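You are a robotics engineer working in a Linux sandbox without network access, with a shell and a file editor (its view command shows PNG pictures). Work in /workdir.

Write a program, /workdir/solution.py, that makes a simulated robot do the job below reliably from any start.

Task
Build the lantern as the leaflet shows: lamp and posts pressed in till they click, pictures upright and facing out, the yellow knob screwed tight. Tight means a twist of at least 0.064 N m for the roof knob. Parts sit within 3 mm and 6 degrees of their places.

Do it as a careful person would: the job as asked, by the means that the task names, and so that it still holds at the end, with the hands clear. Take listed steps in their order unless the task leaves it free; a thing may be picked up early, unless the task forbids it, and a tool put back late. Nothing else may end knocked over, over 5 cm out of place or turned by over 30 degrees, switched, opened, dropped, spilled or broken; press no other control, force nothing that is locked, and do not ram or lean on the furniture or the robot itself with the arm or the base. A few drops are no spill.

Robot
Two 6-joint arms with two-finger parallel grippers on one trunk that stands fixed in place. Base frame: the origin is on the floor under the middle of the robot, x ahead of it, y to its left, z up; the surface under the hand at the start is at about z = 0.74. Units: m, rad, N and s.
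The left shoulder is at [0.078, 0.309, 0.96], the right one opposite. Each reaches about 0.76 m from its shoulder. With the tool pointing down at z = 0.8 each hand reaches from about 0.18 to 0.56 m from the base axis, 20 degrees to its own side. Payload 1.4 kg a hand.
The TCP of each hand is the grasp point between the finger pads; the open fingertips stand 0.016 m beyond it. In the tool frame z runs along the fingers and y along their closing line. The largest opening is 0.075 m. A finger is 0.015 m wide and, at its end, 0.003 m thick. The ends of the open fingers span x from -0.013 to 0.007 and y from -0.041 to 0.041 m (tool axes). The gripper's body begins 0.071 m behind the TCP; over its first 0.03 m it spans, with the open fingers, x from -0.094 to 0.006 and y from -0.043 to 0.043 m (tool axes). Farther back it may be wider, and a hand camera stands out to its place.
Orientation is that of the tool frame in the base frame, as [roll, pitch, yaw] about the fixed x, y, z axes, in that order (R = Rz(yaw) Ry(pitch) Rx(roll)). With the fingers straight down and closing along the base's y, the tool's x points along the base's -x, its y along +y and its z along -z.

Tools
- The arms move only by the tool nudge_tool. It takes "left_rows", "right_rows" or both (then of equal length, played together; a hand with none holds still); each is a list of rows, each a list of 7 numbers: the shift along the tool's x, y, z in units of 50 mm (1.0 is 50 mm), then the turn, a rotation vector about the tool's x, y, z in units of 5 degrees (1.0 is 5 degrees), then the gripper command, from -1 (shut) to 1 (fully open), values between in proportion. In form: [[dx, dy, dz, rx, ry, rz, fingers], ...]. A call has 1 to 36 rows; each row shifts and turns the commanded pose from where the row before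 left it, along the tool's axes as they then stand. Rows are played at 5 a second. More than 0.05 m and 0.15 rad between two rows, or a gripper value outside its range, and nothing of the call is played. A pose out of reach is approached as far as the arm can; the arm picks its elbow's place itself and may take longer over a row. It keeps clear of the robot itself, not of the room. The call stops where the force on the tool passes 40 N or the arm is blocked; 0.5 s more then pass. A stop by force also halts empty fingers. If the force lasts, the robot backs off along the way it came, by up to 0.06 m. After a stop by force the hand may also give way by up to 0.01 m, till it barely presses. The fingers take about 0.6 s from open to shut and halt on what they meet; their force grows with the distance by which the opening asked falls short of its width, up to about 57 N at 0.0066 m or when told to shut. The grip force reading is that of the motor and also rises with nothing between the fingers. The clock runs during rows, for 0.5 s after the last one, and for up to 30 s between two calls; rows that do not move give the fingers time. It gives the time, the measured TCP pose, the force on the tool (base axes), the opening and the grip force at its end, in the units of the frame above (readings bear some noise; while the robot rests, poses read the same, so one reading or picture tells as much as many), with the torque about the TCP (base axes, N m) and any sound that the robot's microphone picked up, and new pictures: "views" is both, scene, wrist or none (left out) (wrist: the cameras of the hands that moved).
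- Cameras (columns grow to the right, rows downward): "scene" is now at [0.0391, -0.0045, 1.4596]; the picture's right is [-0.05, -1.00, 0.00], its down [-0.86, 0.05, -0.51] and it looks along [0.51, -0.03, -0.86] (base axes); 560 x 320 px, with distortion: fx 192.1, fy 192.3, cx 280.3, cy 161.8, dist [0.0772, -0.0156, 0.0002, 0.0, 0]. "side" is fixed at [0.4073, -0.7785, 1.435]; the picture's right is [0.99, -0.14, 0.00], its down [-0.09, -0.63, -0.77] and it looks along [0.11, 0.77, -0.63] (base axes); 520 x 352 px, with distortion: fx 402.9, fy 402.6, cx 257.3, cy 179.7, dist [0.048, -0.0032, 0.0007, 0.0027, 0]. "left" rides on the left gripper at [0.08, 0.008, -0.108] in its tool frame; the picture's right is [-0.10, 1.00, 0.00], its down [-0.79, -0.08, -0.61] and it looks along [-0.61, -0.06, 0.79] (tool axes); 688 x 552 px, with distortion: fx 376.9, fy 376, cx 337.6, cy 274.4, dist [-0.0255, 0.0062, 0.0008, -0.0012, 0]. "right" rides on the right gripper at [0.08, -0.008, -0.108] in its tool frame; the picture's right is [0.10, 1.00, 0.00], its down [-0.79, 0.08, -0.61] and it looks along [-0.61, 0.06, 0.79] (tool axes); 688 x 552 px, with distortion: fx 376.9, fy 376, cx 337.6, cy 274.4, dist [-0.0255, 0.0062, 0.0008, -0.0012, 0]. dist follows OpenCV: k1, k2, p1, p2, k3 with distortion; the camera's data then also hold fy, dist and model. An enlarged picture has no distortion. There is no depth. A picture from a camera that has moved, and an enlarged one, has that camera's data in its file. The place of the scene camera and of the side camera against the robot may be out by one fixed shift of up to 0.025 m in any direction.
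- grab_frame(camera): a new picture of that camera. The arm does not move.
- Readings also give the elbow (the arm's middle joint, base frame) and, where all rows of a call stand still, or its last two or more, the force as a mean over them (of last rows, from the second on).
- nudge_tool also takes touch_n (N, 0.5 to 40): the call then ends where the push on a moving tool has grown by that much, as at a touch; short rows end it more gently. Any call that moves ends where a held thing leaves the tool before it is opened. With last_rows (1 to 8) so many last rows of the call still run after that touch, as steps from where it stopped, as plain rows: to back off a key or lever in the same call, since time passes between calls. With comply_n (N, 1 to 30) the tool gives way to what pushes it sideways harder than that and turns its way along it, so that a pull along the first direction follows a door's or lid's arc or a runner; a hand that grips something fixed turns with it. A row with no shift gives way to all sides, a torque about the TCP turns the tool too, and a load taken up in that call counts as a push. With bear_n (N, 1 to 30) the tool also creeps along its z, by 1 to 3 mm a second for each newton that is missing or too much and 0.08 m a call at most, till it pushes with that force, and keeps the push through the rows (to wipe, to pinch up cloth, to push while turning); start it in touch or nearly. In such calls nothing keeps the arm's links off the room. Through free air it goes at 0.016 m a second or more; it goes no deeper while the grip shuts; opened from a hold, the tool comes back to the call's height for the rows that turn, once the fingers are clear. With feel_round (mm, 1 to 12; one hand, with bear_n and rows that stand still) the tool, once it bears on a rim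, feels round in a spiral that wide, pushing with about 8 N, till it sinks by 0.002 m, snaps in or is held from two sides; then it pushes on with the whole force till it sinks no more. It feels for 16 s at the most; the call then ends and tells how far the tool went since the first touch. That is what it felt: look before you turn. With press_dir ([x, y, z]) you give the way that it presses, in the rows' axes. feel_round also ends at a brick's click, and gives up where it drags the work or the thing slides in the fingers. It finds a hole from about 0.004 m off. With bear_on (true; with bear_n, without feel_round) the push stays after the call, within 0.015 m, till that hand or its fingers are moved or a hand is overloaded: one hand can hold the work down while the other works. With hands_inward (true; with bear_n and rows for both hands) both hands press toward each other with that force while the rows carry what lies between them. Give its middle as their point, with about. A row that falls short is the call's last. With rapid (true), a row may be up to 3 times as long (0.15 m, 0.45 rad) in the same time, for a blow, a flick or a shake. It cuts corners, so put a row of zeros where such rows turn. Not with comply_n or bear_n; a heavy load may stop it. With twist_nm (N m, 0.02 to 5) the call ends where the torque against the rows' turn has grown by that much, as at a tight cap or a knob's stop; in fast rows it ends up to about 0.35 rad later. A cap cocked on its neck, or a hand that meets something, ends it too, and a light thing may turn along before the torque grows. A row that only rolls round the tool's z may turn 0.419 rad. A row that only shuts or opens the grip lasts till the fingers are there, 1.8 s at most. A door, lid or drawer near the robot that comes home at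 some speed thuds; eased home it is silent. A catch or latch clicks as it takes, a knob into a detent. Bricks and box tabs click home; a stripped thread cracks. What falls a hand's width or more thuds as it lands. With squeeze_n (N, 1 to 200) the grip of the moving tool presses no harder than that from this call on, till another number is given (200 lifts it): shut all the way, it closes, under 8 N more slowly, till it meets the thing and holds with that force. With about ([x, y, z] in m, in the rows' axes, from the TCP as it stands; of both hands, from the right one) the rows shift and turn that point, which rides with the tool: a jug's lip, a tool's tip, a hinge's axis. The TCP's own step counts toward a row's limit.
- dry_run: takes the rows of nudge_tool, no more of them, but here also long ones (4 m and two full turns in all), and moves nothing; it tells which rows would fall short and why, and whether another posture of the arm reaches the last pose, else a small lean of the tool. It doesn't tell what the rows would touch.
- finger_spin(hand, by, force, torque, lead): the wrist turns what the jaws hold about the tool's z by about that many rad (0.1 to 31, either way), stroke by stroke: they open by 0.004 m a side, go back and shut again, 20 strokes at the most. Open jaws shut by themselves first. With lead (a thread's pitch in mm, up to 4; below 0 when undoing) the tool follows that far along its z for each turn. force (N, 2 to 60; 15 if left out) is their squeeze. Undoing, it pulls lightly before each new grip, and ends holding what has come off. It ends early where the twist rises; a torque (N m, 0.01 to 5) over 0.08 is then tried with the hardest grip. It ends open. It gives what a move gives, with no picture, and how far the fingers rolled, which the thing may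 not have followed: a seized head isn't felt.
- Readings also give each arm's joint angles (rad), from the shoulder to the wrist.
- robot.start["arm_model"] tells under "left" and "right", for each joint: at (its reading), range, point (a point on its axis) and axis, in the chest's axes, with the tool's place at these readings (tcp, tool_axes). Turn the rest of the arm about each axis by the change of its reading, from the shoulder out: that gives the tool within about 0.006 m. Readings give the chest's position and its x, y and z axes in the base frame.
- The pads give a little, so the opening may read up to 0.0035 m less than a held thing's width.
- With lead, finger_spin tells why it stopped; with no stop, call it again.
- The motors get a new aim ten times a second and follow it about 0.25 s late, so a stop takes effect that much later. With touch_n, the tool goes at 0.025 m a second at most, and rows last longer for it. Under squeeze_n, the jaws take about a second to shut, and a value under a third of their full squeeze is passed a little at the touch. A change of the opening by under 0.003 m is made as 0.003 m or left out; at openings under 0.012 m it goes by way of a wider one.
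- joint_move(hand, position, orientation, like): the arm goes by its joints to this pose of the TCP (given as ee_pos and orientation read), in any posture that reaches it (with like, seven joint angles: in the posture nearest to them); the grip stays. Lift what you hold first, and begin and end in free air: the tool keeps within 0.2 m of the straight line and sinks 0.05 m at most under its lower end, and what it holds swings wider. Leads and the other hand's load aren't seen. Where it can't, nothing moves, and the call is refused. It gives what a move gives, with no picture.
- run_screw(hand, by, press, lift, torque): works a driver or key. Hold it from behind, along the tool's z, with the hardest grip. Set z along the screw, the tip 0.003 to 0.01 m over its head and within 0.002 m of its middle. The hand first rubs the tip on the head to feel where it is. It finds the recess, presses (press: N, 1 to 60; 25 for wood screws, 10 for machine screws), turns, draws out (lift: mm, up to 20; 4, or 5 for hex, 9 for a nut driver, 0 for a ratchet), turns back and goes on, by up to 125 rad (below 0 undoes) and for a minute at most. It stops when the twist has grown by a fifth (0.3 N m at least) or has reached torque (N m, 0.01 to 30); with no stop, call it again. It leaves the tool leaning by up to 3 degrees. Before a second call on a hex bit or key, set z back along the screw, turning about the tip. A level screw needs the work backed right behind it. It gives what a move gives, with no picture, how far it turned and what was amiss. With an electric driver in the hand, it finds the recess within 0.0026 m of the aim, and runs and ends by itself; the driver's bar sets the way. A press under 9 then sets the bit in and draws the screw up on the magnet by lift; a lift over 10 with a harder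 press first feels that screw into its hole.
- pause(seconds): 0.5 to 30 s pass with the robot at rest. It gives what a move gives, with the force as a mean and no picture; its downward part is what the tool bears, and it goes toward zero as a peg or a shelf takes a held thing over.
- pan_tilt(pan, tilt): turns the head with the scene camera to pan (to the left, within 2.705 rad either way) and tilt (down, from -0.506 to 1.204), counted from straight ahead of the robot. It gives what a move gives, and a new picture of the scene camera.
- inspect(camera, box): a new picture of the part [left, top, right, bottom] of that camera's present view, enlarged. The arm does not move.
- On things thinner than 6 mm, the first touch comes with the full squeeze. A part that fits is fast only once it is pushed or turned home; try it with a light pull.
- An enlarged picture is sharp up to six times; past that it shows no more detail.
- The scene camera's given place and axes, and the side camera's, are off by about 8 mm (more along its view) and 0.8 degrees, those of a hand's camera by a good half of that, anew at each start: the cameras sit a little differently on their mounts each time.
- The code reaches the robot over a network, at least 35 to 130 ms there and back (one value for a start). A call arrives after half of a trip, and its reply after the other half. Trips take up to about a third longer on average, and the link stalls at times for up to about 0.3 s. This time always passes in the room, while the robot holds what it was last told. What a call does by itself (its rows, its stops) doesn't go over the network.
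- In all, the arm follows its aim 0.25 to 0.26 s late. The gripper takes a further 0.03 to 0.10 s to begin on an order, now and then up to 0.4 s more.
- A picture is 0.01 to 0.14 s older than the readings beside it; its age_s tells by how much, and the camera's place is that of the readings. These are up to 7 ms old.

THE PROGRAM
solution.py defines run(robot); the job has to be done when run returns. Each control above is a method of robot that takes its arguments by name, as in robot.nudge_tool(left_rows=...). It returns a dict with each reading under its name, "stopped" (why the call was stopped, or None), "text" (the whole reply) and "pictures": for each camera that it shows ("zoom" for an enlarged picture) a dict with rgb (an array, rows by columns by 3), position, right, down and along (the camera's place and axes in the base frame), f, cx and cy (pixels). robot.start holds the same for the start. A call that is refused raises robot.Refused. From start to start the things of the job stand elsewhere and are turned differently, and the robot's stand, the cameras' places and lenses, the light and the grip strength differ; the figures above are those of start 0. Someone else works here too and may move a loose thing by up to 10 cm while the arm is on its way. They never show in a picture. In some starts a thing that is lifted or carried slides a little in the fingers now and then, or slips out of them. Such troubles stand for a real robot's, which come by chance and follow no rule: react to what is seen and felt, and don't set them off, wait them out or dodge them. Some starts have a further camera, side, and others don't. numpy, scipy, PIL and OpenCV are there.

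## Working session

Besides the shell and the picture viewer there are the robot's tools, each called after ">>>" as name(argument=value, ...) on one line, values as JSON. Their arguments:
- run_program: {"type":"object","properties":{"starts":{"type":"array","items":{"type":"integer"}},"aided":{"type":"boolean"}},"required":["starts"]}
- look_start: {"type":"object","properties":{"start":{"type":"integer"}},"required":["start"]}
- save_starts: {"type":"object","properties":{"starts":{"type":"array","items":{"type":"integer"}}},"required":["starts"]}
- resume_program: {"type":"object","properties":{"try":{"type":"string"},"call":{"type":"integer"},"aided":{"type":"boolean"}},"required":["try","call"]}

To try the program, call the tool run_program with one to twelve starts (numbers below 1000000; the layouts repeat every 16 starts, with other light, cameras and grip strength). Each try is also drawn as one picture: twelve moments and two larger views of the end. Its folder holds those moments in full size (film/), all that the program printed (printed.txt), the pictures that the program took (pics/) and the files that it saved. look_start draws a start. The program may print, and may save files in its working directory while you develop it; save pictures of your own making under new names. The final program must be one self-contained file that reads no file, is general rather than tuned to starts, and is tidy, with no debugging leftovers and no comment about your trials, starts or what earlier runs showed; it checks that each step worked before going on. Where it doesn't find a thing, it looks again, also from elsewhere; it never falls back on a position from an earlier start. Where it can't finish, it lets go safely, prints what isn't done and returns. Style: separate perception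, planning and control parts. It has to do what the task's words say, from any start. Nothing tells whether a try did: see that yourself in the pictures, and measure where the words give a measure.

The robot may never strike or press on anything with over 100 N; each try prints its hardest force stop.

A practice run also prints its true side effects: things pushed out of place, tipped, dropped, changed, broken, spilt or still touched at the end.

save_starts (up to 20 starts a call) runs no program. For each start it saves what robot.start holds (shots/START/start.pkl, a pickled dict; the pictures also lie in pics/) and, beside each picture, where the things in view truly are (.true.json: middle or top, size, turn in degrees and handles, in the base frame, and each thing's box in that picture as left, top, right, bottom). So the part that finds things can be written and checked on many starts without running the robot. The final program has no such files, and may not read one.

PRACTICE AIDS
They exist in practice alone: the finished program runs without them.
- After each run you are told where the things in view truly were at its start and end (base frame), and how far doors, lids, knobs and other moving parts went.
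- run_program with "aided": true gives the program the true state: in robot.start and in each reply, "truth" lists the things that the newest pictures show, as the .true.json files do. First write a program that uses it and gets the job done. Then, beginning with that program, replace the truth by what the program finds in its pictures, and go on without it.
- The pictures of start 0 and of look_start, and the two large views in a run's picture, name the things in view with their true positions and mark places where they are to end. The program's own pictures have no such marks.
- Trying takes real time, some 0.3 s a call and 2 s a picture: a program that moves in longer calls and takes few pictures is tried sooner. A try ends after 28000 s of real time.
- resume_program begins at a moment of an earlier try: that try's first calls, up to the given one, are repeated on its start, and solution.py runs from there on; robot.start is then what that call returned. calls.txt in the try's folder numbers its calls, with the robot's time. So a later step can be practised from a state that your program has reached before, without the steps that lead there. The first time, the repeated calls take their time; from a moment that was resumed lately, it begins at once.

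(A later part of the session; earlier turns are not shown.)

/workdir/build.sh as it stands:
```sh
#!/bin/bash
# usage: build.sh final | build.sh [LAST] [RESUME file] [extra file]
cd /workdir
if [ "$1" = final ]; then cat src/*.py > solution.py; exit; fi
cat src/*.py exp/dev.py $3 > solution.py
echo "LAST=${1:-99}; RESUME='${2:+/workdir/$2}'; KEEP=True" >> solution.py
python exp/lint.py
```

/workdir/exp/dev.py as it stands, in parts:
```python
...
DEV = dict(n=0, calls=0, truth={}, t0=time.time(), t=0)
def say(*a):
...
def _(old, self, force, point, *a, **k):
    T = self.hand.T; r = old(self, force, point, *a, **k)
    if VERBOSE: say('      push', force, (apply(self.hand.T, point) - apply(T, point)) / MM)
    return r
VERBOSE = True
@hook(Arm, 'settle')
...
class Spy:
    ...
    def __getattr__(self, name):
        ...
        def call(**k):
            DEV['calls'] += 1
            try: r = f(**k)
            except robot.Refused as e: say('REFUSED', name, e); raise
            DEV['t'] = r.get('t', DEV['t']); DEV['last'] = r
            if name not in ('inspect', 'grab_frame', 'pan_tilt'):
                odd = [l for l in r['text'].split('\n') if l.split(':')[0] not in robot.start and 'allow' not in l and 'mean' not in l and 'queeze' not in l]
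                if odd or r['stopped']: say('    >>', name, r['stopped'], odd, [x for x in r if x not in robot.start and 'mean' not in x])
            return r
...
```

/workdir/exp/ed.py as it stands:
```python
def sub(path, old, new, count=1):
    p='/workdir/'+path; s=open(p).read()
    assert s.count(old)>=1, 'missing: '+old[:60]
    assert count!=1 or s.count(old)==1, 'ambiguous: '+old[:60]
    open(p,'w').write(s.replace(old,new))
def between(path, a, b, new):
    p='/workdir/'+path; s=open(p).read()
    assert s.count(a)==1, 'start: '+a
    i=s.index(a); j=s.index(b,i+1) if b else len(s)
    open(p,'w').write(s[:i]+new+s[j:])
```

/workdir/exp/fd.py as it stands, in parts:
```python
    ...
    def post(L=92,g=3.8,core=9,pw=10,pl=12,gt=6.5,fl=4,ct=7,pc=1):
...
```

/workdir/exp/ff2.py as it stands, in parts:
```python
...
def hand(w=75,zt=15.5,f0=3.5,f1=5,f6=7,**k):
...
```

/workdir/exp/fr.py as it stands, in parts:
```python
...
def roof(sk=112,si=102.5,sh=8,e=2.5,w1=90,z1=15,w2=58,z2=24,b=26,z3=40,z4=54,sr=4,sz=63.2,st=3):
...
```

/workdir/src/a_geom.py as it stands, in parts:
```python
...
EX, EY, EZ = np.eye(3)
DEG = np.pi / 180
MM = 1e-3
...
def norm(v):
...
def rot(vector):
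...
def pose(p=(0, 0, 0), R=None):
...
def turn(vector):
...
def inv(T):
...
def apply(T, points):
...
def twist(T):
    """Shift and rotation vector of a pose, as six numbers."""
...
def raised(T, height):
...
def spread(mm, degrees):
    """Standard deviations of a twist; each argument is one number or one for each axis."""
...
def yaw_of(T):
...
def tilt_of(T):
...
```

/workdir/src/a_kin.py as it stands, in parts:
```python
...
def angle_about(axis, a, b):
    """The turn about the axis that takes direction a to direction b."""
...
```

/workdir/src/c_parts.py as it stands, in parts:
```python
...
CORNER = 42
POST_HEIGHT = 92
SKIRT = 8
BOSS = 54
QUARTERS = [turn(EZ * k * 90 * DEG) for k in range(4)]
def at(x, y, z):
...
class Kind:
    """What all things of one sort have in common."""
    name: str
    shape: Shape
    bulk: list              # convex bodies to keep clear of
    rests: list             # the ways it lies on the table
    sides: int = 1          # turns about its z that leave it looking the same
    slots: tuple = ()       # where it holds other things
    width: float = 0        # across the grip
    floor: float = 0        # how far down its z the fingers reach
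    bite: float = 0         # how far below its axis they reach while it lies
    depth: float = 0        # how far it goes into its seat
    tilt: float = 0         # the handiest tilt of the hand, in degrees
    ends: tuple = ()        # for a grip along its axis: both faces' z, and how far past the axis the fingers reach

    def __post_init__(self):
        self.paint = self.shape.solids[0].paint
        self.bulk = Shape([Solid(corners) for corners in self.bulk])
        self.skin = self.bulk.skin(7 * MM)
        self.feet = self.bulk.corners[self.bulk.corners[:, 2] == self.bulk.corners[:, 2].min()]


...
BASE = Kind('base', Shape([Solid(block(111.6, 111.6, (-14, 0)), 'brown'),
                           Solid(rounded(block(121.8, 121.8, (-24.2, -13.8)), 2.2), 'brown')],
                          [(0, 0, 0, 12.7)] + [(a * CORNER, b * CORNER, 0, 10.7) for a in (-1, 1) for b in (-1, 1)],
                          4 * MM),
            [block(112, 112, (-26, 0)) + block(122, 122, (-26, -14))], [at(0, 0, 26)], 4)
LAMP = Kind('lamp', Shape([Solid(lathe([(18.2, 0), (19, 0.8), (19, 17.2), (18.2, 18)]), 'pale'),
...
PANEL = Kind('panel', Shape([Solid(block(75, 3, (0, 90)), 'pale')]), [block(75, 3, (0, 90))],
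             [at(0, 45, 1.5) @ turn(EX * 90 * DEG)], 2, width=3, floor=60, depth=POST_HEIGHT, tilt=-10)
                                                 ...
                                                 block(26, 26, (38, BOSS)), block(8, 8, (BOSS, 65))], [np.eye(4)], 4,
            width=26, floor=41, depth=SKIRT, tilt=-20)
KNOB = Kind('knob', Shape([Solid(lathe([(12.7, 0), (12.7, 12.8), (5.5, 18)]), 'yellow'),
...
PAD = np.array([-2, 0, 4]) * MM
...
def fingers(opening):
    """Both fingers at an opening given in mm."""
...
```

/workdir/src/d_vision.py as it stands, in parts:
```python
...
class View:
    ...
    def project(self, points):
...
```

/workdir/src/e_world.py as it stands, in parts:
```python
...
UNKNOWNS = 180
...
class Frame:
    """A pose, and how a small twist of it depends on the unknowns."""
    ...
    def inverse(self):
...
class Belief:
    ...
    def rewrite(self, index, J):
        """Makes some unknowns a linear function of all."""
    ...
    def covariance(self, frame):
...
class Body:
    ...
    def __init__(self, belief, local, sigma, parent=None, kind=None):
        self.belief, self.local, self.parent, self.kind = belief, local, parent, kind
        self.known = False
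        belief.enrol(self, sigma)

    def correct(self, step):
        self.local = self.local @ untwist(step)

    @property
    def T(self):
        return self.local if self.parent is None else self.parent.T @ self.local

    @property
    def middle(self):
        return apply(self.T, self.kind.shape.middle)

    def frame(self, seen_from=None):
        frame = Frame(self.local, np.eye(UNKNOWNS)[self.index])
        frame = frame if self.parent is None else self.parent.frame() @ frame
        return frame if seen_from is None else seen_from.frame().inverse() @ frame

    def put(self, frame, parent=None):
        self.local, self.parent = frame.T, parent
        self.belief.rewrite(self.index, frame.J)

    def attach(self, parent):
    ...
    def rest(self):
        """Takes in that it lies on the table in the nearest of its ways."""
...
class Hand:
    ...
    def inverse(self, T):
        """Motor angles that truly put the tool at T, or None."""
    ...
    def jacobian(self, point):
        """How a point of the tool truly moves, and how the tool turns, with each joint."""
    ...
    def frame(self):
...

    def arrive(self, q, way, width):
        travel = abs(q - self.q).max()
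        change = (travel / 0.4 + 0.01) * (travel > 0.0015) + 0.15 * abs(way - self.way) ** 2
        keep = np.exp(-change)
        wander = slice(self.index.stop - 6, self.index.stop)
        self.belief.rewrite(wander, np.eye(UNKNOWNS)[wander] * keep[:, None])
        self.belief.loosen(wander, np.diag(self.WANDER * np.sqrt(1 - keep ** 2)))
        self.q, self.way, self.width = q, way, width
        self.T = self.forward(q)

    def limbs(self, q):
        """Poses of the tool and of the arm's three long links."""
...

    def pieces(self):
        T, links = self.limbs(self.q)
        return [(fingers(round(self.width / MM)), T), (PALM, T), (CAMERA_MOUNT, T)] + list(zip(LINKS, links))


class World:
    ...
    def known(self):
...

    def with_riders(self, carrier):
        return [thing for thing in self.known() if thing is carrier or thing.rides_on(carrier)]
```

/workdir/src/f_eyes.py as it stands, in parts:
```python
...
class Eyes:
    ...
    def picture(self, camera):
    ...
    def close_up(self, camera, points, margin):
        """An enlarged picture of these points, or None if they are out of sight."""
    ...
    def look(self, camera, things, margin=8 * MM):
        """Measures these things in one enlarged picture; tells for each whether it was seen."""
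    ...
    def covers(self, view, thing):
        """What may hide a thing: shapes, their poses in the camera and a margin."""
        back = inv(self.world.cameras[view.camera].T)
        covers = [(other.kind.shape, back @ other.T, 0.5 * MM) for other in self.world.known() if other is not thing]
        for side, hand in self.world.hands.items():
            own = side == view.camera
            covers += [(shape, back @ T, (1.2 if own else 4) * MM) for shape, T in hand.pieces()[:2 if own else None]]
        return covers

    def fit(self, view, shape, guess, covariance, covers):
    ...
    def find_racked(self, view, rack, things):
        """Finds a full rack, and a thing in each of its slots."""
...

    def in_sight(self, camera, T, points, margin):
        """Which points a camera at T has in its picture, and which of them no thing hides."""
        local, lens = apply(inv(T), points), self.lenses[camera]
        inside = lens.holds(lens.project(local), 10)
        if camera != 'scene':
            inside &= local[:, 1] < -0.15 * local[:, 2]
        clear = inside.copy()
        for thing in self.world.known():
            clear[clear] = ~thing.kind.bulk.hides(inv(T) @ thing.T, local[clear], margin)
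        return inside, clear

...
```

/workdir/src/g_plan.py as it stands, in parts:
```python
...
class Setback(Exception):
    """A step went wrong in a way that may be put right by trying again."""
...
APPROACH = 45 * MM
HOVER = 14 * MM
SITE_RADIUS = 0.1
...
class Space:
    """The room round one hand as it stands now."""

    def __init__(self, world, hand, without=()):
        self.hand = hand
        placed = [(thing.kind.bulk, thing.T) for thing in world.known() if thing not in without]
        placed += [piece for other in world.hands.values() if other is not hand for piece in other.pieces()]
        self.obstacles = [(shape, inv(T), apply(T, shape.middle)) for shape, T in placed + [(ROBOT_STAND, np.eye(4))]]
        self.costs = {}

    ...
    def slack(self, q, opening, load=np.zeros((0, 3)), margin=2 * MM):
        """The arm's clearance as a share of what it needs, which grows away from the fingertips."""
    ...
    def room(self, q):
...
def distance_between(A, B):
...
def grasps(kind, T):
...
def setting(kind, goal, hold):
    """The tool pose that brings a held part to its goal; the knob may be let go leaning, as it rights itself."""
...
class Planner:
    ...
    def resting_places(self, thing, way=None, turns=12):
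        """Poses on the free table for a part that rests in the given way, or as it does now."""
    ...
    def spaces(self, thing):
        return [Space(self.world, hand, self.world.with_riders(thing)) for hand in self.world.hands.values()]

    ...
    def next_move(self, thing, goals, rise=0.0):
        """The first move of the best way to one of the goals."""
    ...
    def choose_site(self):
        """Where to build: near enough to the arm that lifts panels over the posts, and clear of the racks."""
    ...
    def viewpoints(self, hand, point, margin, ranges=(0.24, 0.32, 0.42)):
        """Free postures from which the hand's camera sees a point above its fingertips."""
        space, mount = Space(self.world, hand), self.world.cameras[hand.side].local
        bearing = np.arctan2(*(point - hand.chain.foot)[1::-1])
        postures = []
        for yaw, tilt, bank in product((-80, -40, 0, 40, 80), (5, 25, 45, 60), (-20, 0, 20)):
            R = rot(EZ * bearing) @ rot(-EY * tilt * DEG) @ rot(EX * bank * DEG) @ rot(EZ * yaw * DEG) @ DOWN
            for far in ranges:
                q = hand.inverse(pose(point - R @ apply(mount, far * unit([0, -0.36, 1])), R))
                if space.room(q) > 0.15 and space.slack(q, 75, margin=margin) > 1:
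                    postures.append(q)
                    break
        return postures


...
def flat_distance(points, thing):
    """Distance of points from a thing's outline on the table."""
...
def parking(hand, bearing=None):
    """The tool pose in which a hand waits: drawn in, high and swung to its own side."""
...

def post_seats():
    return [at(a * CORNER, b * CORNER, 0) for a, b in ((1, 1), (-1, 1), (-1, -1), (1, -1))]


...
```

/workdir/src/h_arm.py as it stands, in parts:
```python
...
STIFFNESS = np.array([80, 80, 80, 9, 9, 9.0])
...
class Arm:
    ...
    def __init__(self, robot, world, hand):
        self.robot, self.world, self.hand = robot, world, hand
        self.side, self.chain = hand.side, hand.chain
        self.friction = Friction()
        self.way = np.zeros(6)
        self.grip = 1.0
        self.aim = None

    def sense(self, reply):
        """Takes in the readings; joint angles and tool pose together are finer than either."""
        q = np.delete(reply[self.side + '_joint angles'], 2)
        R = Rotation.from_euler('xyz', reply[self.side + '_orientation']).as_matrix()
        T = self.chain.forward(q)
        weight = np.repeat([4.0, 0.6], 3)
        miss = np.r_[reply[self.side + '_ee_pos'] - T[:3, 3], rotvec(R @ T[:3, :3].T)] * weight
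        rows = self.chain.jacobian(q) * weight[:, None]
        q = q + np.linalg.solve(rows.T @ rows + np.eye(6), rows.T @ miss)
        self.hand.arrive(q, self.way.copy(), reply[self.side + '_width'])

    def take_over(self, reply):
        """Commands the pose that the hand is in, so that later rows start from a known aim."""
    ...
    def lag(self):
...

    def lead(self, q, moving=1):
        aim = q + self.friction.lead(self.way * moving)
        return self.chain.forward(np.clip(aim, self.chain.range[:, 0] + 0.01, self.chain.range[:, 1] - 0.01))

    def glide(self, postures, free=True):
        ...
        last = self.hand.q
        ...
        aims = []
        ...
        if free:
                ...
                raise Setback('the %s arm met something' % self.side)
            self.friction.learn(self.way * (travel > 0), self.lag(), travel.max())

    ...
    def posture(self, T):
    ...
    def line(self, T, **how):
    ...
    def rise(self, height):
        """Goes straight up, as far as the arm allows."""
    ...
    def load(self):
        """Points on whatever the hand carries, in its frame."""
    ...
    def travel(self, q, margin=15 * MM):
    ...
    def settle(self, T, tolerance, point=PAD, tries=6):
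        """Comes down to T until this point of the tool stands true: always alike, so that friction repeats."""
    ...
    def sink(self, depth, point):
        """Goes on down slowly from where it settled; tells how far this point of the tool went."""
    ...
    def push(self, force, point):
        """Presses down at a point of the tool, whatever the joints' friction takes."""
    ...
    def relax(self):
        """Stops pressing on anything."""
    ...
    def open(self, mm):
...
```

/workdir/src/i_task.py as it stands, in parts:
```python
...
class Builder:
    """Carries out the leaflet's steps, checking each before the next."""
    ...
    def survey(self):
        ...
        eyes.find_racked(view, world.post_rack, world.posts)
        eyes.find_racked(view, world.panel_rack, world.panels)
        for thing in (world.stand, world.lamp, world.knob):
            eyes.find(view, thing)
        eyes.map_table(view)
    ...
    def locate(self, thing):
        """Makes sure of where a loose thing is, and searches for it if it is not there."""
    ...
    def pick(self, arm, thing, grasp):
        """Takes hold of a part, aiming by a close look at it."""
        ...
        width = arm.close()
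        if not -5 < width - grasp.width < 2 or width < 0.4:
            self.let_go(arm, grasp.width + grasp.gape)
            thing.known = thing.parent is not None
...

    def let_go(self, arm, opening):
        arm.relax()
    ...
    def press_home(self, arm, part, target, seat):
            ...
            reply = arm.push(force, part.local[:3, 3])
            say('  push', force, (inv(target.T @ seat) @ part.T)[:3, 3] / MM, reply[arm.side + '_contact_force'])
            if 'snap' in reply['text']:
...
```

```bash
cd /workdir && cat > /tmp/e.py <<'EOF'
exec(open('/workdir/exp/ed.py').read())
P='src/h_arm.py'
sub(P,"""        self.aim = None
""","""        self.aim = None
        self.clicks = 0
""")
sub(P,"""        self.hand.arrive(q, self.way.copy(), reply[self.side + '_width'])
""","""        self.hand.arrive(q, self.way.copy(), reply[self.side + '_width'])
        self.clicks += any(sound in str(reply.get('heard')) for sound in ('snap', 'click'))
""")
sub(P,"""    def lead(self, q, moving=1):
        aim = q + self.friction.lead(self.way * moving)
        return""","""    def burden(self, q):
        \"\"\"The lead that bears the weight of what the hand carries.\"\"\"
        weight = sum(thing.kind.weight for thing in self.world.with_riders(self.hand))
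        return weight * self.chain.jacobian(q)[2] / STIFFNESS

    def lead(self, q, moving):
        aim = q + self.friction.lead(self.way * moving) + self.burden(q)
        return""")
sub(P,"self.lag(), travel.max())","self.lag() - self.burden(last), travel.max())")
C='src/c_parts.py'
sub(C,"""    ends: tuple = ()  ""","""    weight: float = 0       # in N, where it is enough to bend the arm
    ends: tuple = ()  """)
sub(C,"[at(0, 0, 26)], 4)","[at(0, 0, 26)], 4, weight=4.5)")
sub(C,"depth=SKIRT, tilt=-20)","depth=SKIRT, tilt=-20, weight=1.5)")
W='src/e_world.py'
sub(W,"        self.known = False\n","        self.known = self.fitted = False\n")
sub(W,"""    def with_riders(""","""    def held_by(self, hand):
        return next((thing for thing in self.things if thing.parent is hand), None)

    def with_riders(""")
G='src/g_plan.py'
between(G,'def post_seats():',None,'''class Fitting:
    """A part and its seat on another: of the given seats, the one nearest to a pose."""

    def __init__(self, part, target, seats, near):
        self.part, self.target = part, target
        self.seat = min(seats, key=lambda seat: distance_between(target.T @ seat, near))
        self.entry = part.kind.depth * MM

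    def tool(self, height):
        """The tool pose that holds the part this high over its seat."""
        return raised(self.target.T @ self.seat, height) @ inv(self.part.local)

    def foot(self):
        """The held part's lowest point, in the tool's frame."""
        return apply(self.part.local, self.part.kind.feet.mean(0))

    def miss(self):
        return inv(self.target.T @ self.seat) @ self.part.T

    def height(self):
        return self.miss()[2, 3]

    def aside(self):
        """How far the part's foot is from being over its seat, at its worst corner."""
        feet = self.part.kind.feet
        return abs(apply(self.miss(), feet) - feet)[:, :2].max()

    def entered(self):
        return self.part.known and self.height() < self.entry - 3 * MM and self.aside() < 3 * MM

    def seated(self):
        return norm(self.miss()[:3, 3]) < 2.5 * MM and tilt_of(self.miss()) < 3 * DEG


POST_SEATS = [quarter @ at(CORNER, CORNER, 0) @ spin for quarter in QUARTERS for spin in QUARTERS]
# A panel's picture faces along its y, so outward in these seats.
PANEL_SEATS = [quarter @ at(0, CORNER, 0) for quarter in QUARTERS]
ROOF_SEATS = [quarter @ at(0, 0, POST_HEIGHT - SKIRT) for quarter in QUARTERS]
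KNOB_SEATS = [turn(EZ * k * 30 * DEG) @ at(0, 0, BOSS) for k in range(12)]


def vacant(seats, things):
    """The seats that none of these things is fitted in."""
    return [seat for seat in seats
            if all(norm((thing.local - seat)[:3, 3]) > 20 * MM for thing in things if thing.fitted)]
''')
T='src/i_task.py'
between(T,'    def let_go(',None,'''    def let_go(self, arm, gape):
        arm.relax()
        arm.open(arm.hand.width / MM + gape)
        if thing := self.world.held_by(arm.hand):
            thing.attach(None)
        arm.rise(APPROACH)

    def sight(self, camera, things):
        """Measures things; one that is not just where it is expected is looked for round about."""
        seen = self.eyes.look(camera, things)
        for k, thing in enumerate(things):
            if seen[k] is False and not thing.fitted:
                thing.loosen(spread(4, 4), pose(thing.middle))
                seen[k] = self.eyes.look(camera, [thing], 20 * MM)[0]
        return seen

    def check_hold(self, arm, thing):
        """Measures how a part sits in the fingers."""
        thing.loosen(spread(0.1, 0.3), arm.hand.T)
        self.sight(arm.side, [thing])
        say('  width', arm.hand.width / MM, twist(thing.local)[:3] / MM)

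    def put_down(self, arm, thing, goal, underneath=None):
        """Sets a held part on the table, or the part that hangs underneath it."""
        arm.travel(arm.posture(raised(setting(thing.kind, goal, thing.local), 25 * MM)))
        self.check_hold(arm, thing)
        tool = setting(thing.kind, goal, thing.local)
        arm.settle(raised(tool, 8 * MM), 3 * MM)
        arm.sink((arm.hand.T - tool)[2, 3] + 2 * MM, PAD)
        self.let_go(arm, 14)
        if underneath:
            underneath.attach(None)
            thing.attach(underneath)
        resting = underneath or thing
        resting.loosen(spread(2, 4 if underneath else 10), pose(resting.middle))
        resting.rest()
        resting.known = self.eyes.look(arm.side, [resting])[0] is not False

    def fetch(self, thing, goals, rise=0.0):
        """Picks a part up so that it can go to one of goals(), turning it on the table first if need be."""
        for _ in range(4):
            if thing.parent is None:
                self.locate(thing)
            move = self.planner.next_move(thing, goals(), rise)
            arm = self.arms[move.hand]
            self.pick(arm, thing, move.grasp)
            arm.rise(APPROACH)
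            self.check_hold(arm, thing)
            if move.final:
                return arm, move.goal
            self.put_down(arm, thing, move.goal)
        raise Setback('the %s does not come to hand' % thing.kind.name)

    # ---- fitting parts

    def watch(self, arm, fitting):
        """Measures a held part against its seat."""
        part, target = fitting.part, fitting.target
        guides = [post for post in self.world.posts
                  if part.kind is PANEL and norm((post.local - fitting.seat)[:3, 3]) < 1.2 * CORNER * MM]
        part.loosen(spread(0.1, 0.3), arm.hand.T)
        seen = self.sight(arm.side, [part, target, *guides])
        if not any(seen[1:]):
            self.sight('scene', [target, part])
        say('  watch', twist(fitting.miss()) / spread(1, 1), 'aside %.1f' % (fitting.aside() / MM), np.sqrt(np.diag(self.world.belief.covariance(part.frame(target)))) / spread(1, 1))

    def insert(self, arm, fitting):
        """Lines a held part up over its seat and starts it in."""
        part, hover = fitting.part, fitting.entry + 3 * MM
        arm.travel(arm.posture(fitting.tool(fitting.entry + HOVER)))
        self.watch(arm, fitting)
        for _ in range(6):
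            for _ in range(5):
                arm.settle(fitting.tool(hover), 0.7 * MM, fitting.foot())
                self.watch(arm, fitting)
                if fitting.aside() < 1.0 * MM:
                    break
            gone = arm.sink(fitting.height() - fitting.entry + 4 * MM, fitting.foot())
            say('  sunk %.1f' % (gone / MM))
            for force in (3, 5):
                if fitting.height() > fitting.entry - 6 * MM:
                    arm.push(force, fitting.foot())
            fitting.target.loosen(spread((0.5, 0.5, 0), (0, 0, 0.5)), fitting.target.T)
            part.loosen(spread(0.3, 1), arm.hand.T)
            arm.hand.loosen()
            self.watch(arm, fitting)
            if fitting.entered():
                return
            arm.relax()
            arm.rise(10 * MM)
            arm.hand.loosen()
            self.watch(arm, fitting)
        raise Setback('the %s does not go in' % part.kind.name)

    def engage(self, part, target, seats):
        """Ends with the part started in one of the target's seats and a hand holding it from above."""
        fitting = Fitting(part, target, seats, part.T)
        if not fitting.entered():
            self.locate(self.world.base)
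            arm, goal = self.fetch(part, lambda: [target.T @ seat for seat in seats], fitting.entry)
            fitting = Fitting(part, target, seats, goal)
            self.insert(arm, fitting)
        if part.parent in self.arms and tilt_of(part.local) < 145 * DEG:
            self.leave(self.arms[part.parent], fitting)
        if part.parent not in self.arms:
            move = self.planner.next_move(part, [part.T])
            self.pick(self.arms[move.hand], part, move.grasp)
        return self.arms[part.parent], fitting

    def leave(self, arm, fitting):
        """Lets go of a part in its seat and measures where it has stayed."""
        part, base = fitting.part, self.world.base
        height = max(fitting.height(), 0)
        self.let_go(arm, 12)
        part.put(Frame(raised(fitting.seat, height)), fitting.target)
        part.loosen(spread(1.5, 2), part.T)
        base.loosen(spread((1, 1, 0), (0, 0, 1)), base.T)
        arm.hand.loosen()
        seen = self.sight(arm.side, [fitting.target, part])
        say('  left', seen, twist(fitting.miss()) / spread(1, 1))

    def plug(self, part, seats):
        """Presses the lamp or a post into a hole of the base till it clicks."""
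        clicks = sum(arm.clicks for arm in self.arms.values())
        arm, fitting = self.engage(part, self.world.base, seats)
        for force in (6, 12, 17, 22, 26, 30, 34):
            if sum(arm.clicks for arm in self.arms.values()) == clicks:
                arm.push(force, fitting.foot())
        arm.relax()
        self.leave(arm, fitting)
        part.fitted = True

    def slide_in(self, part, seats):
        """Lowers a panel down its grooves, or the roof over the posts."""
        arm, fitting = self.engage(part, self.world.base, seats)
        for _ in range(6):
            if fitting.height() < 8 * MM:
                break
            arm.line(fitting.tool(max(fitting.height() - 45 * MM, 0)), pace=0.15, free=False)
            self.watch(arm, fitting)
        for force in (3, 5):
            arm.push(force, fitting.foot())
        self.leave(arm, fitting)
        part.fitted = True

    # ---- the leaflet's steps

    def fit_lamp(self):
        self.planner.choose_site()
        self.plug(self.world.lamp, QUARTERS)

    def clear_site(self):
        for thing in (self.world.roof, self.world.knob):
            if thing.known and flat_distance(self.planner.site, thing) < SITE_RADIUS:
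                arm, goal = self.fetch(thing, lambda: self.planner.resting_places(thing))
                self.put_down(arm, thing, goal)

    def carry_base(self):
        base, lamp = self.world.base, self.world.lamp
        goals = [pose(self.planner.site) @ turn(EZ * (yaw_of(base.T) + yaw * DEG)) @ BASE.rests[0] @ lamp.local
                 for yaw in (0, -20, 20)]
        move = self.planner.next_move(lamp, goals)
        arm = self.arms[move.hand]
        self.pick(arm, lamp, move.grasp)
        base.attach(lamp)
        base.loosen(spread(1.5, 2), base.T)
        arm.rise(25 * MM)
        self.eyes.look(arm.side, [base, lamp])
        say('  base under lamp', twist(base.local) / spread(1, 1))
        self.put_down(arm, lamp, pose(self.planner.site, rot(EZ * yaw_of(move.goal))) @ BASE.rests[0], base)

    def fit_post(self, k):
        self.plug(self.world.posts[k], vacant(POST_SEATS, self.world.posts))

    def fit_panel(self):
        panels = self.world.panels
        panel = min((panel for panel in panels if not panel.fitted), key=lambda panel: panel.middle[0])
        self.slide_in(panel, vacant(PANEL_SEATS, panels))

    def fit_roof(self):
        self.slide_in(self.world.roof, ROOF_SEATS)

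    def stand_knob(self):
        knob = self.world.knob
        arm, goal = self.fetch(knob, lambda: self.planner.resting_places(knob, np.eye(4)))
        self.put_down(arm, knob, goal)

    def fit_knob(self):
        arm, fitting = self.engage(self.world.knob, self.world.roof, KNOB_SEATS)

    def steps(self):
        return ([('looking over the table', self.survey), ('checking the arms', self.calibrate),
                 ('the lamp', self.fit_lamp), ('room to build', self.clear_site), ('the base', self.carry_base)]
                + [('post %d' % (k + 1), partial(self.fit_post, k)) for k in range(4)]
                + [('panel %d' % (k + 1), self.fit_panel) for k in range(4)]
                + [('the roof', self.fit_roof), ('standing the knob up', self.stand_knob), ('the knob', self.fit_knob)])


def run(robot):
    builder = Builder(robot)
    for name, step in builder.steps():
        step()
''')
sub(T,"self.let_go(arm, grasp.width + grasp.gape)","self.let_go(arm, max(grasp.width - width, 0) + grasp.gape)")
sub(T,"        if not -5 < width - grasp.width < 2 or width < 0.4:","        say('  closed', width)\n        if not -5 < width - grasp.width < 2:")
sub(T,"""        eyes.find_racked(view, world.panel_rack, world.panels)
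""","""        eyes.find_racked(view, world.panel_rack, world.panels)
        eyes.find_pictures(world.panels)
""")
sub(W,"""    def arrive(self, q, way, width):""","""    @property
    def wander(self):
        return slice(self.index.stop - 6, self.index.stop)

    def loosen(self):
        \"\"\"Allows that pressing on something has bent the arm.\"\"\"
        self.belief.loosen(self.wander, np.diag(2 * self.WANDER))

    def arrive(self, q, way, width):""")
sub(W,"""        wander = slice(self.index.stop - 6, self.index.stop)
        self.belief.rewrite(wander, np.eye(UNKNOWNS)[wander] * keep[:, None])
        self.belief.loosen(wander,""","""        self.belief.rewrite(self.wander, np.eye(UNKNOWNS)[self.wander] * keep[:, None])
        self.belief.loosen(self.wander,""")
E='src/f_eyes.py'
sub(E,"""    def in_sight(""","""    def find_pictures(self, panels):
        \"\"\"Turns each panel's frame so that its y points out of the face that bears the picture.\"\"\"
        view = self.close_up('scene', [panel.middle for panel in panels], 70 * MM)
        face = np.array([(x, 0, z) for x in range(-26, 27, 2) for z in range(24, 80, 2)]) * MM
        for panel in panels:
            seen = panel.frame(self.world.cameras['scene']).T
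            colours = view.colours(view.project(apply(seen, face)))
            printed = np.mean(abs(colours / np.median(colours + 1, axis=0) - 1).max(1) > 0.2) > 0.1
            say('  picture', np.mean(abs(colours / np.median(colours + 1, axis=0) - 1).max(1) > 0.2))
            if printed != (inv(seen)[1, 3] > 0):
                panel.put(panel.frame(panel.parent) @ QUARTERS[2], panel.parent)

    def in_sight(""")
sub('exp/dev.py',"VERBOSE = True","VERBOSE = False")
sub('exp/dev.py',"    if VERBOSE: say('      push'","    say('      push'")
sub('exp/dev.py',"if odd or r['stopped']: say('    >>', name, r['stopped'], odd, [x for x in r if x not in robot.start and 'mean' not in x])","if odd or r['stopped']: say('    >>', name, r['stopped'] or '', odd)")
EOF
python /tmp/e.py && ./build.sh 15
```

```text
(no output)
```

>>> run_program(starts=[0], aided=true)

```text
start 0: the program ran to its end; ended at 486 s after 243 calls; force stops 0; side effects: none; picture: runs/027_start0/film.png
truly, at the start (base frame, m): lantern base middle [0.39, -0.094, 0.753], turned 53.0 degrees; picture panel middle [0.5, -0.28, 0.789], turned -90.0 degrees; picture panel middle [0.56, -0.28, 0.789], turned -90.0 degrees; picture panel middle [0.5, -0.39, 0.789], turned -90.0 degrees; picture panel middle [0.56, -0.39, 0.789], turned -90.0 degrees; lantern roof middle [0.356, -0.31, 0.772], turned -94.0 degrees; corner post middle [0.53, 0.195, 0.798], turned -90.0 degrees; corner post middle [0.53, 0.145, 0.798], turned -90.0 degrees; corner post middle [0.53, 0.095, 0.798], turned -90.0 degrees; corner post middle [0.53, 0.045, 0.798], turned -90.0 degrees; candle lamp middle [0.374, 0.146, 0.758], turned -130.0 degrees; roof knob middle [0.608, 0.269, 0.752],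 turned 148.0 degrees
truly, at the end (base frame, m): lantern base middle [0.304, -0.104, 0.753], turned 32.0 degrees; picture panel middle [0.5, -0.28, 0.789], turned -90.0 degrees; picture panel middle [0.56, -0.28, 0.789], turned -90.0 degrees; picture panel middle [0.5, -0.39, 0.789], turned -90.0 degrees; picture panel middle [0.56, -0.39, 0.789], turned -90.0 degrees; lantern roof middle [0.356, -0.31, 0.772], turned -94.0 degrees; corner post middle [0.291, -0.162, 0.806], turned -146.0 degrees; corner post middle [0.362, -0.117, 0.806], turned -147.0 degrees; corner post middle [0.246, -0.091, 0.806], turned 123.0 degrees; corner post middle [0.317, -0.046, 0.806], turned -147.0 degrees; candle lamp middle [0.304, -0.104, 0.783], turned 122.0 degrees; roof knob middle [0.608, 0.269, 0.752], turned 148.0 degrees; leaflet middle [0.73, -0.107, 0.873], turned -74.0 degrees
Traceback (most recent call last):
  File "solution.py", line 2168, in run
    else: step()
          ~~~~^^
  File "solution.py", line 2018, in fit_panel
    self.slide_in(panel, vacant(PANEL_SEATS, panels))
    ~~~~~~~~~~~~~^^^^^^^^^^^^^^^^^^^^^^^^^^^^^^^^^^^^
  File "solution.py", line 1975, in slide_in
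    arm, fitting = self.engage(part, self.world.base, seats)
                   ~~~~~~~~~~~^^^^^^^^^^^^^^^^^^^^^^^^^^^^^^
  File "solution.py", line 1940, in engage
    arm, goal = self.fetch(part, lambda: [target.T @ seat for seat in seats], fitting.entry)
                ~~~~~~~~~~^^^^^^^^^^^^^^^^^^^^^^^^^^^^^^^^^^^^^^^^^^^^^^^^^^^^^^^^^^^^^^^^^^
  File "solution.py", line 1884, in fetch
    move = self.planner.next_move(thing, goals(), rise)
  File "solution.py", line 2072, in <lambda>
    setattr(cls, name, lambda *a, **k: f(old, *a, **k))
                                       ~^^^^^^^^^^^^^^
  File "solution.py", line 2120, in _
    t = time.time(); m = old(self, thing, *a, **k); g = m.grasp.tool
                         ~~~^^^^^^^^^^^^^^^^^^^^^^
  File "solution.py", line 1410, in next_move
    raise Setback('no way to bring the %s to its place' % kind.name)
<run_path>.Setback: no way to bring the panel to its place
END real 479s cpu 18s
```

```bash
cd /workdir && cat > lg.sh <<'EOF'
#!/bin/bash
# usage: lg.sh RUN FROMSTEP [TOSTEP]  -- log without the plain good sightings
f=$(ls -d /workdir/runs/$1*)/log.txt
sed -n "/STEP $2 /,/STEP ${3:-99} /p" $f | grep -v " ok 0\.[6-9].* \[[0-9]\] \| ok 1\.00.* \[[0-9]\] " | sed 's/  */ /g; s/\[ /[/g; s/ \]/]/g' | cut -c1-150
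EOF
chmod +x lg.sh; grep picture runs/027*/log.txt; ./lg.sh 027 4 | sed 's/aside \([0-9.]*\) .*/\1/'
```

```text
[13]   picture 0.2208994708994709
[13]   picture 0.22486772486772486
[13]   picture 0.33201058201058203
[13]   picture 0.328042328042328
[86] STEP 4 the base real 156s
[86] PLAN lamp from [387.3 -90.7 783.5] left w38 c=1.1 tilt -0 yaw 53 -> [299.9 -99.8 766.7] 0.1s
[90] settle [0.1] [-0.3 -0.1 -0.6] [0.4 -0.2 -0.3]
[93] settle [1.9 0.5] [0.5 0.1 -1.3] [0.1 -0.3 0.4]
[96] closed 35.3
[98] base under lamp [-0. 0. -0.4 -0.1 0.3 -0.5]
[100] width 35.3 [-2.1 -0.1 15.2]
[101] settle [0.9] [-1.6 -2.2 0.8] [0.2 -0.3 -0.3]
[106] STEP 5 post 1 real 196s
[107] PLAN post from [527.4 48.7 797.9] left w16 c=0.7 tilt -30 yaw 0 -> [313.3 -43.1 766.1] 0.1s
[111] settle [1.5] [-1.3 -0.9 -0.7] [-0.4 0.1 0.2]
[113] settle [0.4] [0.1 -0. 0.1] [-0. -0.2 0.1]
[116] closed 15.2
[118] width 15.2 [39.8 -0.6 74.5]
[120] watch [0.9 2.2 29.6 -0.1 -0.4 0.] 2.2
[124] settle [0.7 1.2 1.1 0.4] [0.4 0. -0.8] [0.1 -0.1 -0.4]
[125] watch [0.1 0. 14.3 0.1 0.1 -0.6] 0.1
[126] sunk 3.1
[127] push 3 [-1.8 0.9 -5.3]
[128] push 5 [-0.5 0.2 -5.3]
[129] watch [-0. -0.1 1.4 0.2 0.3 -0.8] 0.2
[130] push 6 [-1.2 -0.8 -0.7]
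[131] >> nudge_tool ['heard: snap']
[131] push 12 [-1.1 0.9 -2.1]
[136] left [True, True] [-0.3 -0.1 0.4 0.1 0.3 0.3]
[136] STEP 6 post 2 real 255s
[137] PLAN post from [527.3 98.4 798.] left w16 c=0.6 tilt -20 yaw 0 -> [242.7 -88.9 766.] 0.1s
[141] settle [1.4] [-0.4 -1.3 -2.4] [-0. 0.1 0.2]
[148] settle [2.3 1.9 1.3 1.5 1.5 1.2] [-1.1 -0.6 -1.] [-0.3 0.1 1.]
[151] closed 15.2
[153] width 15.2 [24.4 -0.5 78.4]
[156] watch [2.3 2.3 27.4 0.2 -0.2 0.1] 2.3
[157] settle [2.] [-0.2 0.3 -0.1] [0. 0.2 0.5]
[158] watch [-0.1 -0.5 14.7 -0.2 -0.1 0.4] 0.6
[159] sunk 4.3
[160] push 3 [-1. 0.7 -6.3]
[161] v067 left post ok 0.96/229 [37] [-1.1 -0.7 -1.6] [-0.9 1.5 -0.1]
[161] watch [1. -0.2 2.6 -0.3 -1.4 0.3] 1.3
[162] push 6 [-0.2 0.2 -3.7]
[163] push 12 [-0.9 0. -1.1]
[164] >> nudge_tool ['heard: snap']
[164] push 17 [0.2 0.6 -1.9]
[169] left [True, True] [-0.3 0.1 -0.1 0. 0.4 0.1]
[169] STEP 7 post 3 real 325s
[170] PLAN post from [526.9 148.5 798.1] left w16 c=0.6 tilt -20 yaw 0 -> [358.7 -113.6 765.9] 0.1s
[176] settle [3.4 0.7] [-0.6 -0.5 0.9] [-0.2 -0.1 -0.1]
[178] settle [0.8] [-0.9 0.6 0.1] [0. 0.1 0.3]
[181] settle [1.5 0.4] [0.3 -0.3 -1.5] [0. -0.2 0.1]
[183] closed 15.2
[185] width 15.2 [24.5 -0.4 77.8]
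[187] v075 left post ok 0.95/258 [12] [0.1 0.2 -0.8] [0.1 -0.2 -0.3]
[187] watch [-1.3 4.1 23.1 0.5 0.2 -0.2] 4.2
[193] settle [0.9 1.9 1.3 0.9 0.8 1.1] [-1. 0.5 -1.7] [0.1 0. -0.1]
[194] watch [-0.9 -1.2 13.2 0.1 0.1 -0.3] 1.2
[196] settle [1.2 0.3] [-0.3 0.1 -0.] [0.1 0. -0.]
[197] watch [-0.4 -0.4 14.8 0. 0.1 -0.1] 0.4
[198] sunk 4.7
[199] push 3 [-0.8 0.4 -7.9]
[200] watch [-0.2 -0.3 2.2 0.1 0.2 -0.2] 0.3
[201] push 6 [-0.5 0. -1.7]
[202] push 12 [-0.8 0.7 -1.6]
[203] >> nudge_tool ['heard: snap']
[203] push 17 [-0.9 0.5 -2.]
[208] left [True, True] [-0.1 -0.2 0.2 0. 0.1 0.2]
[208] STEP 8 post 4 real 408s
[209] PLAN post from [526.7 198.3 798.1] left w16 c=0.6 tilt -20 yaw 0 -> [288.2 -159.4 765.9] 0.1s
[213] settle [1.5] [-0.4 1.7 1.3] [0.1 0.1 -0.1]
[217] settle [0.4 2.4 0.2] [0.2 -0. -0.] [-0.2 -0.1 0.5]
[220] closed 15.2
[222] width 15.2 [25. -0.2 80.]
[224] watch [2.9 2.8 26.3 0.3 -0.3 0.6] 3.0
[230] settle [1.1 0.3 1. 0.6 1.2 0.3] [0.3 -0.1 0.4] [0.1 -0.5 0.3]
[231] watch [0.3 0.4 15.5 0.4 -0.1 0.5] 0.6
[232] sunk 5.4
[233] push 3 [-0.8 0.6 -8.5]
[234] watch [0.3 0.1 1.9 0.2 -0. 0.5] 0.4
[235] push 6 [-0.5 0.3 -1.7]
[236] push 12 [-1.1 0.4 -1.8]
[237] >> nudge_tool ['heard: snap']
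[237] push 17 [-0.7 0.6 -2.]
[242] left [True, True] [0.2 -0. 0.3 -0.1 -0.1 0.9]
[242] STEP 9 panel 1 real 478s
[243] SETBACK no way to bring the panel to its place
```

```bash
cd /workdir && cat > exp/st.py <<'EOF'
import glob,sys
exec(compile(''.join(open(f).read() for f in sorted(glob.glob('/workdir/src/*.py'))+['/workdir/exp/dev.py']),'sol','exec'))
def say(*a): print(*a)
def state(run,call=None):
    fs=sorted(glob.glob('/workdir/runs/%s*/state_%s.pkl'%(run,call or '*')),key=lambda f:int(f.split('_')[-1][:-4]))
    DEV['robot']=None
    class U(_U):
        def find_class(self,m,n):
            return globals()[n] if m=='<run_path>' else super().find_class(m,n)
    return U(open(fs[-1],'rb')).load()[0]
EOF
cat > /tmp/a.py <<'EOF'
exec(open('/workdir/exp/st.py').read())
b=state('027'); w=b.world
p=min(w.panels,key=lambda p:p.middle[0]); print(p.middle/MM,yaw_of(p.T)/DEG, w.roof.middle/MM)
sp=b.planner.spaces(p)[1]; h=sp.hand
def rs(T,o):
    q=h.inverse(T); return '%.2f/%.1f'%(sp.room(q), sp.slack(q,o) if q is not None else 0)
for g in grasps(PANEL,p.T):
    hold=inv(g.tool)@p.T
    print('%4.0f'%(angle_about(g.tool[:3,1],-EZ,g.tool[:3,2])/DEG), rs(g.tool,17), rs(raised(g.tool,APPROACH),17),'|',[ (rs(w.base.T@s@inv(hold),13), rs(raised(w.base.T@s@inv(hold),.106),13)) for s in PANEL_SEATS])
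EOF
python /tmp/a.py | tr -d "'"
```

```text
[ 498.  -277.3  788.8] 90.04744553554947 [ 353.3 -307.7  772.7]
 -40 0.28/-0.1 0.28/4.3 | [(0.12/-2.1, 0.07/-2.6), (0.52/-2.3, 0.81/-2.5), (0.27/-2.5, 0.27/-4.6), (-1.06/-1.9, -1.06/-4.3)]
 -30 0.36/2.7 0.36/4.3 | [(0.24/-1.6, 0.15/-1.9), (0.68/-1.6, 0.90/-3.0), (0.40/-2.2, 0.35/-4.4), (-1.06/-2.3, -1.06/-4.5)]
 -20 0.43/2.6 0.43/3.6 | [(0.33/-1.6, 0.22/-1.6), (0.85/-2.6, 0.69/-2.7), (0.50/-3.0, 0.37/-4.1), (-1.06/-2.4, -1.06/-4.4)]
 -10 0.49/1.8 0.45/2.8 | [(0.42/-2.1, 0.27/-1.6), (0.91/-2.7, 0.50/-2.9), (0.60/-2.7, 0.37/-3.7), (-1.06/-2.6, -1.06/-4.0)]
   0 0.55/1.2 0.44/1.7 | [(0.49/-2.3, 0.32/-1.7), (0.71/-2.0, 0.31/-1.8), (0.69/-2.4, 0.36/-3.9), (-1.06/-2.3, -1.06/-4.3)]
  10 0.53/0.4 0.42/0.7 | [(0.56/-2.0, 0.34/-1.7), (0.51/-2.4, 0.13/-2.1), (0.77/-2.1, 0.34/-3.7), (-1.06/-2.4, -1.06/-3.3)]
  20 0.51/-0.5 0.39/-0.2 | [(0.63/-1.5, 0.36/-1.8), (0.31/-1.9, -0.06/-2.0), (0.72/-1.6, 0.30/-4.0), (-1.06/-1.6, -1.06/-3.6)]
 -40 0.23/-0.1 0.23/0.5 | [(0.31/-1.6, 0.28/-0.5), (-0.99/-2.0, -0.99/-2.3), (0.02/-2.3, 0.02/-3.8), (0.46/-2.4, 0.76/-4.6)]
 -30 0.33/1.0 0.32/1.3 | [(0.40/-2.3, 0.30/-1.4), (-0.96/-1.7, -0.96/-2.6), (0.16/-2.7, 0.16/-4.1), (0.63/-2.2, 0.91/-3.8)]
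 -20 0.40/1.5 0.38/2.3 | [(0.48/-2.3, 0.31/-1.3), (-0.93/-1.7, -0.93/-1.9), (0.28/-2.6, 0.26/-4.0), (0.80/-2.0, 0.71/-3.7)]
 -10 0.47/2.2 0.42/3.2 | [(0.55/-1.7, 0.31/-1.4), (-0.89/-2.2, -0.89/-3.1), (0.39/-2.7, 0.32/-3.9), (0.93/-1.7, 0.51/-4.1)]
  -0 0.53/3.1 0.45/3.9 | [(0.62/-1.7, 0.31/-2.0), (-0.87/-2.7, -0.87/-2.8), (0.49/-2.2, 0.36/-3.4), (0.72/-1.7, 0.32/-3.5)]
  10 0.56/2.6 0.47/4.3 | [(0.67/-2.0, 0.28/-2.4), (-0.84/-1.0, -0.84/-3.3), (0.58/-2.6, 0.39/-3.8), (0.52/-1.6, 0.14/-4.1)]
  20 0.56/1.1 0.47/4.3 | [(0.63/-2.6, 0.25/-2.5), (-0.83/-0.5, -0.83/-2.2), (0.67/-2.3, 0.41/-3.8), (0.32/-1.7, -0.04/-4.0)]
```

```bash
cd /workdir && cat > /tmp/e.py <<'EOF'
exec(open('/workdir/exp/ed.py').read())
W='src/e_world.py'; G='src/g_plan.py'
sub(W,"""    def pieces(self):
        T, links = self.limbs(self.q)""","""    def pieces(self, q):
        T, links = self.limbs(q)""")
sub('src/f_eyes.py',"""            covers += [(shape, back @ T, (1.2 if own else 4) * MM) for shape, T in hand.pieces()[:2 if own else None]]
""","""            covers += [(shape, back @ T, (1.2 if own else 4) * MM)
                       for shape, T in hand.pieces(hand.q)[:2 if own else None]]
""")
between(G,'    """The room round one hand as it stands now."""','        self.obstacles','''    """The room round one hand, with the other as it stands now or as it will when parked."""

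    def __init__(self, world, hand, without=(), parked=False):
        self.hand = hand
        other = next(other for other in world.hands.values() if other is not hand)
        placed = [(thing.kind.bulk, thing.T) for thing in world.known() if thing not in without]
        placed += other.pieces(other.inverse(parking(other)) if parked else other.q)
''')
sub(G,"return [Space(self.world, hand, self.world.with_riders(thing)) for hand in self.world.hands.values()]","return [Space(self.world, hand, self.world.with_riders(thing), True) for hand in self.world.hands.values()]")
sub(G,"space, mount = Space(self.world, hand), self","space, mount = Space(self.world, hand, parked=True), self")
EOF
python /tmp/e.py && ./build.sh 15 runs/027_start0/state_242.pkl
```

```text
(no output)
```

>>> resume_program(try="027_start0", call=242)

```text
start 0: the program ran to its end; ended at 858 s after 181 calls; force stops 0; side effects: none; picture: runs/028_start0/film.png
truly, at the start (base frame, m): lantern base middle [0.39, -0.094, 0.753], turned 53.0 degrees; picture panel middle [0.5, -0.28, 0.789], turned -90.0 degrees; picture panel middle [0.56, -0.28, 0.789], turned -90.0 degrees; picture panel middle [0.5, -0.39, 0.789], turned -90.0 degrees; picture panel middle [0.56, -0.39, 0.789], turned -90.0 degrees; lantern roof middle [0.356, -0.31, 0.772], turned -94.0 degrees; corner post middle [0.53, 0.195, 0.798], turned -90.0 degrees; corner post middle [0.53, 0.145, 0.798], turned -90.0 degrees; corner post middle [0.53, 0.095, 0.798], turned -90.0 degrees; corner post middle [0.53, 0.045, 0.798], turned -90.0 degrees; candle lamp middle [0.374, 0.146, 0.758], turned -130.0 degrees; roof knob middle [0.608, 0.269, 0.752], turned 148.0 degrees
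truly, at the end (base frame, m): lantern base middle [0.304, -0.104, 0.753], turned 32.0 degrees; picture panel middle [0.281, -0.068, 0.811], turned -148.0 degrees; picture panel middle [0.268, -0.126, 0.811], turned -58.0 degrees; picture panel middle [0.326, -0.139, 0.811], turned 32.0 degrees; picture panel middle [0.339, -0.081, 0.811], turned 122.0 degrees; lantern roof middle [0.304, -0.104, 0.883], turned -58.0 degrees; corner post middle [0.291, -0.162, 0.806], turned -146.0 degrees; corner post middle [0.362, -0.117, 0.806], turned -147.0 degrees; corner post middle [0.246, -0.091, 0.806], turned 123.0 degrees; corner post middle [0.317, -0.046, 0.806], turned -147.0 degrees; candle lamp middle [0.304, -0.104, 0.783], turned 122.0 degrees; roof knob middle [0.608, 0.269, 0.752], turned 148.0 degrees; leaflet middle [0.73, -0.107, 0.873], turned -74.0 degrees
Traceback (most recent call last):
  File "solution.py", line 2170, in run
    else: step()
          ~~~~^^
  File "solution.py", line 2027, in stand_knob
    arm, goal = self.fetch(knob, lambda: self.planner.resting_places(knob, np.eye(4)))
                ~~~~~~~~~~^^^^^^^^^^^^^^^^^^^^^^^^^^^^^^^^^^^^^^^^^^^^^^^^^^^^^^^^^^^^
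  File "solution.py", line 1888, in fetch
    self.pick(arm, thing, move.grasp)
    ~~~~~~~~~^^^^^^^^^^^^^^^^^^^^^^^^
  File "solution.py", line 1828, in pick
    raise Setback('the %s is not where it was' % thing.kind.name)
<run_path>.Setback: the knob is not where it was
END real 829s cpu 16s
```

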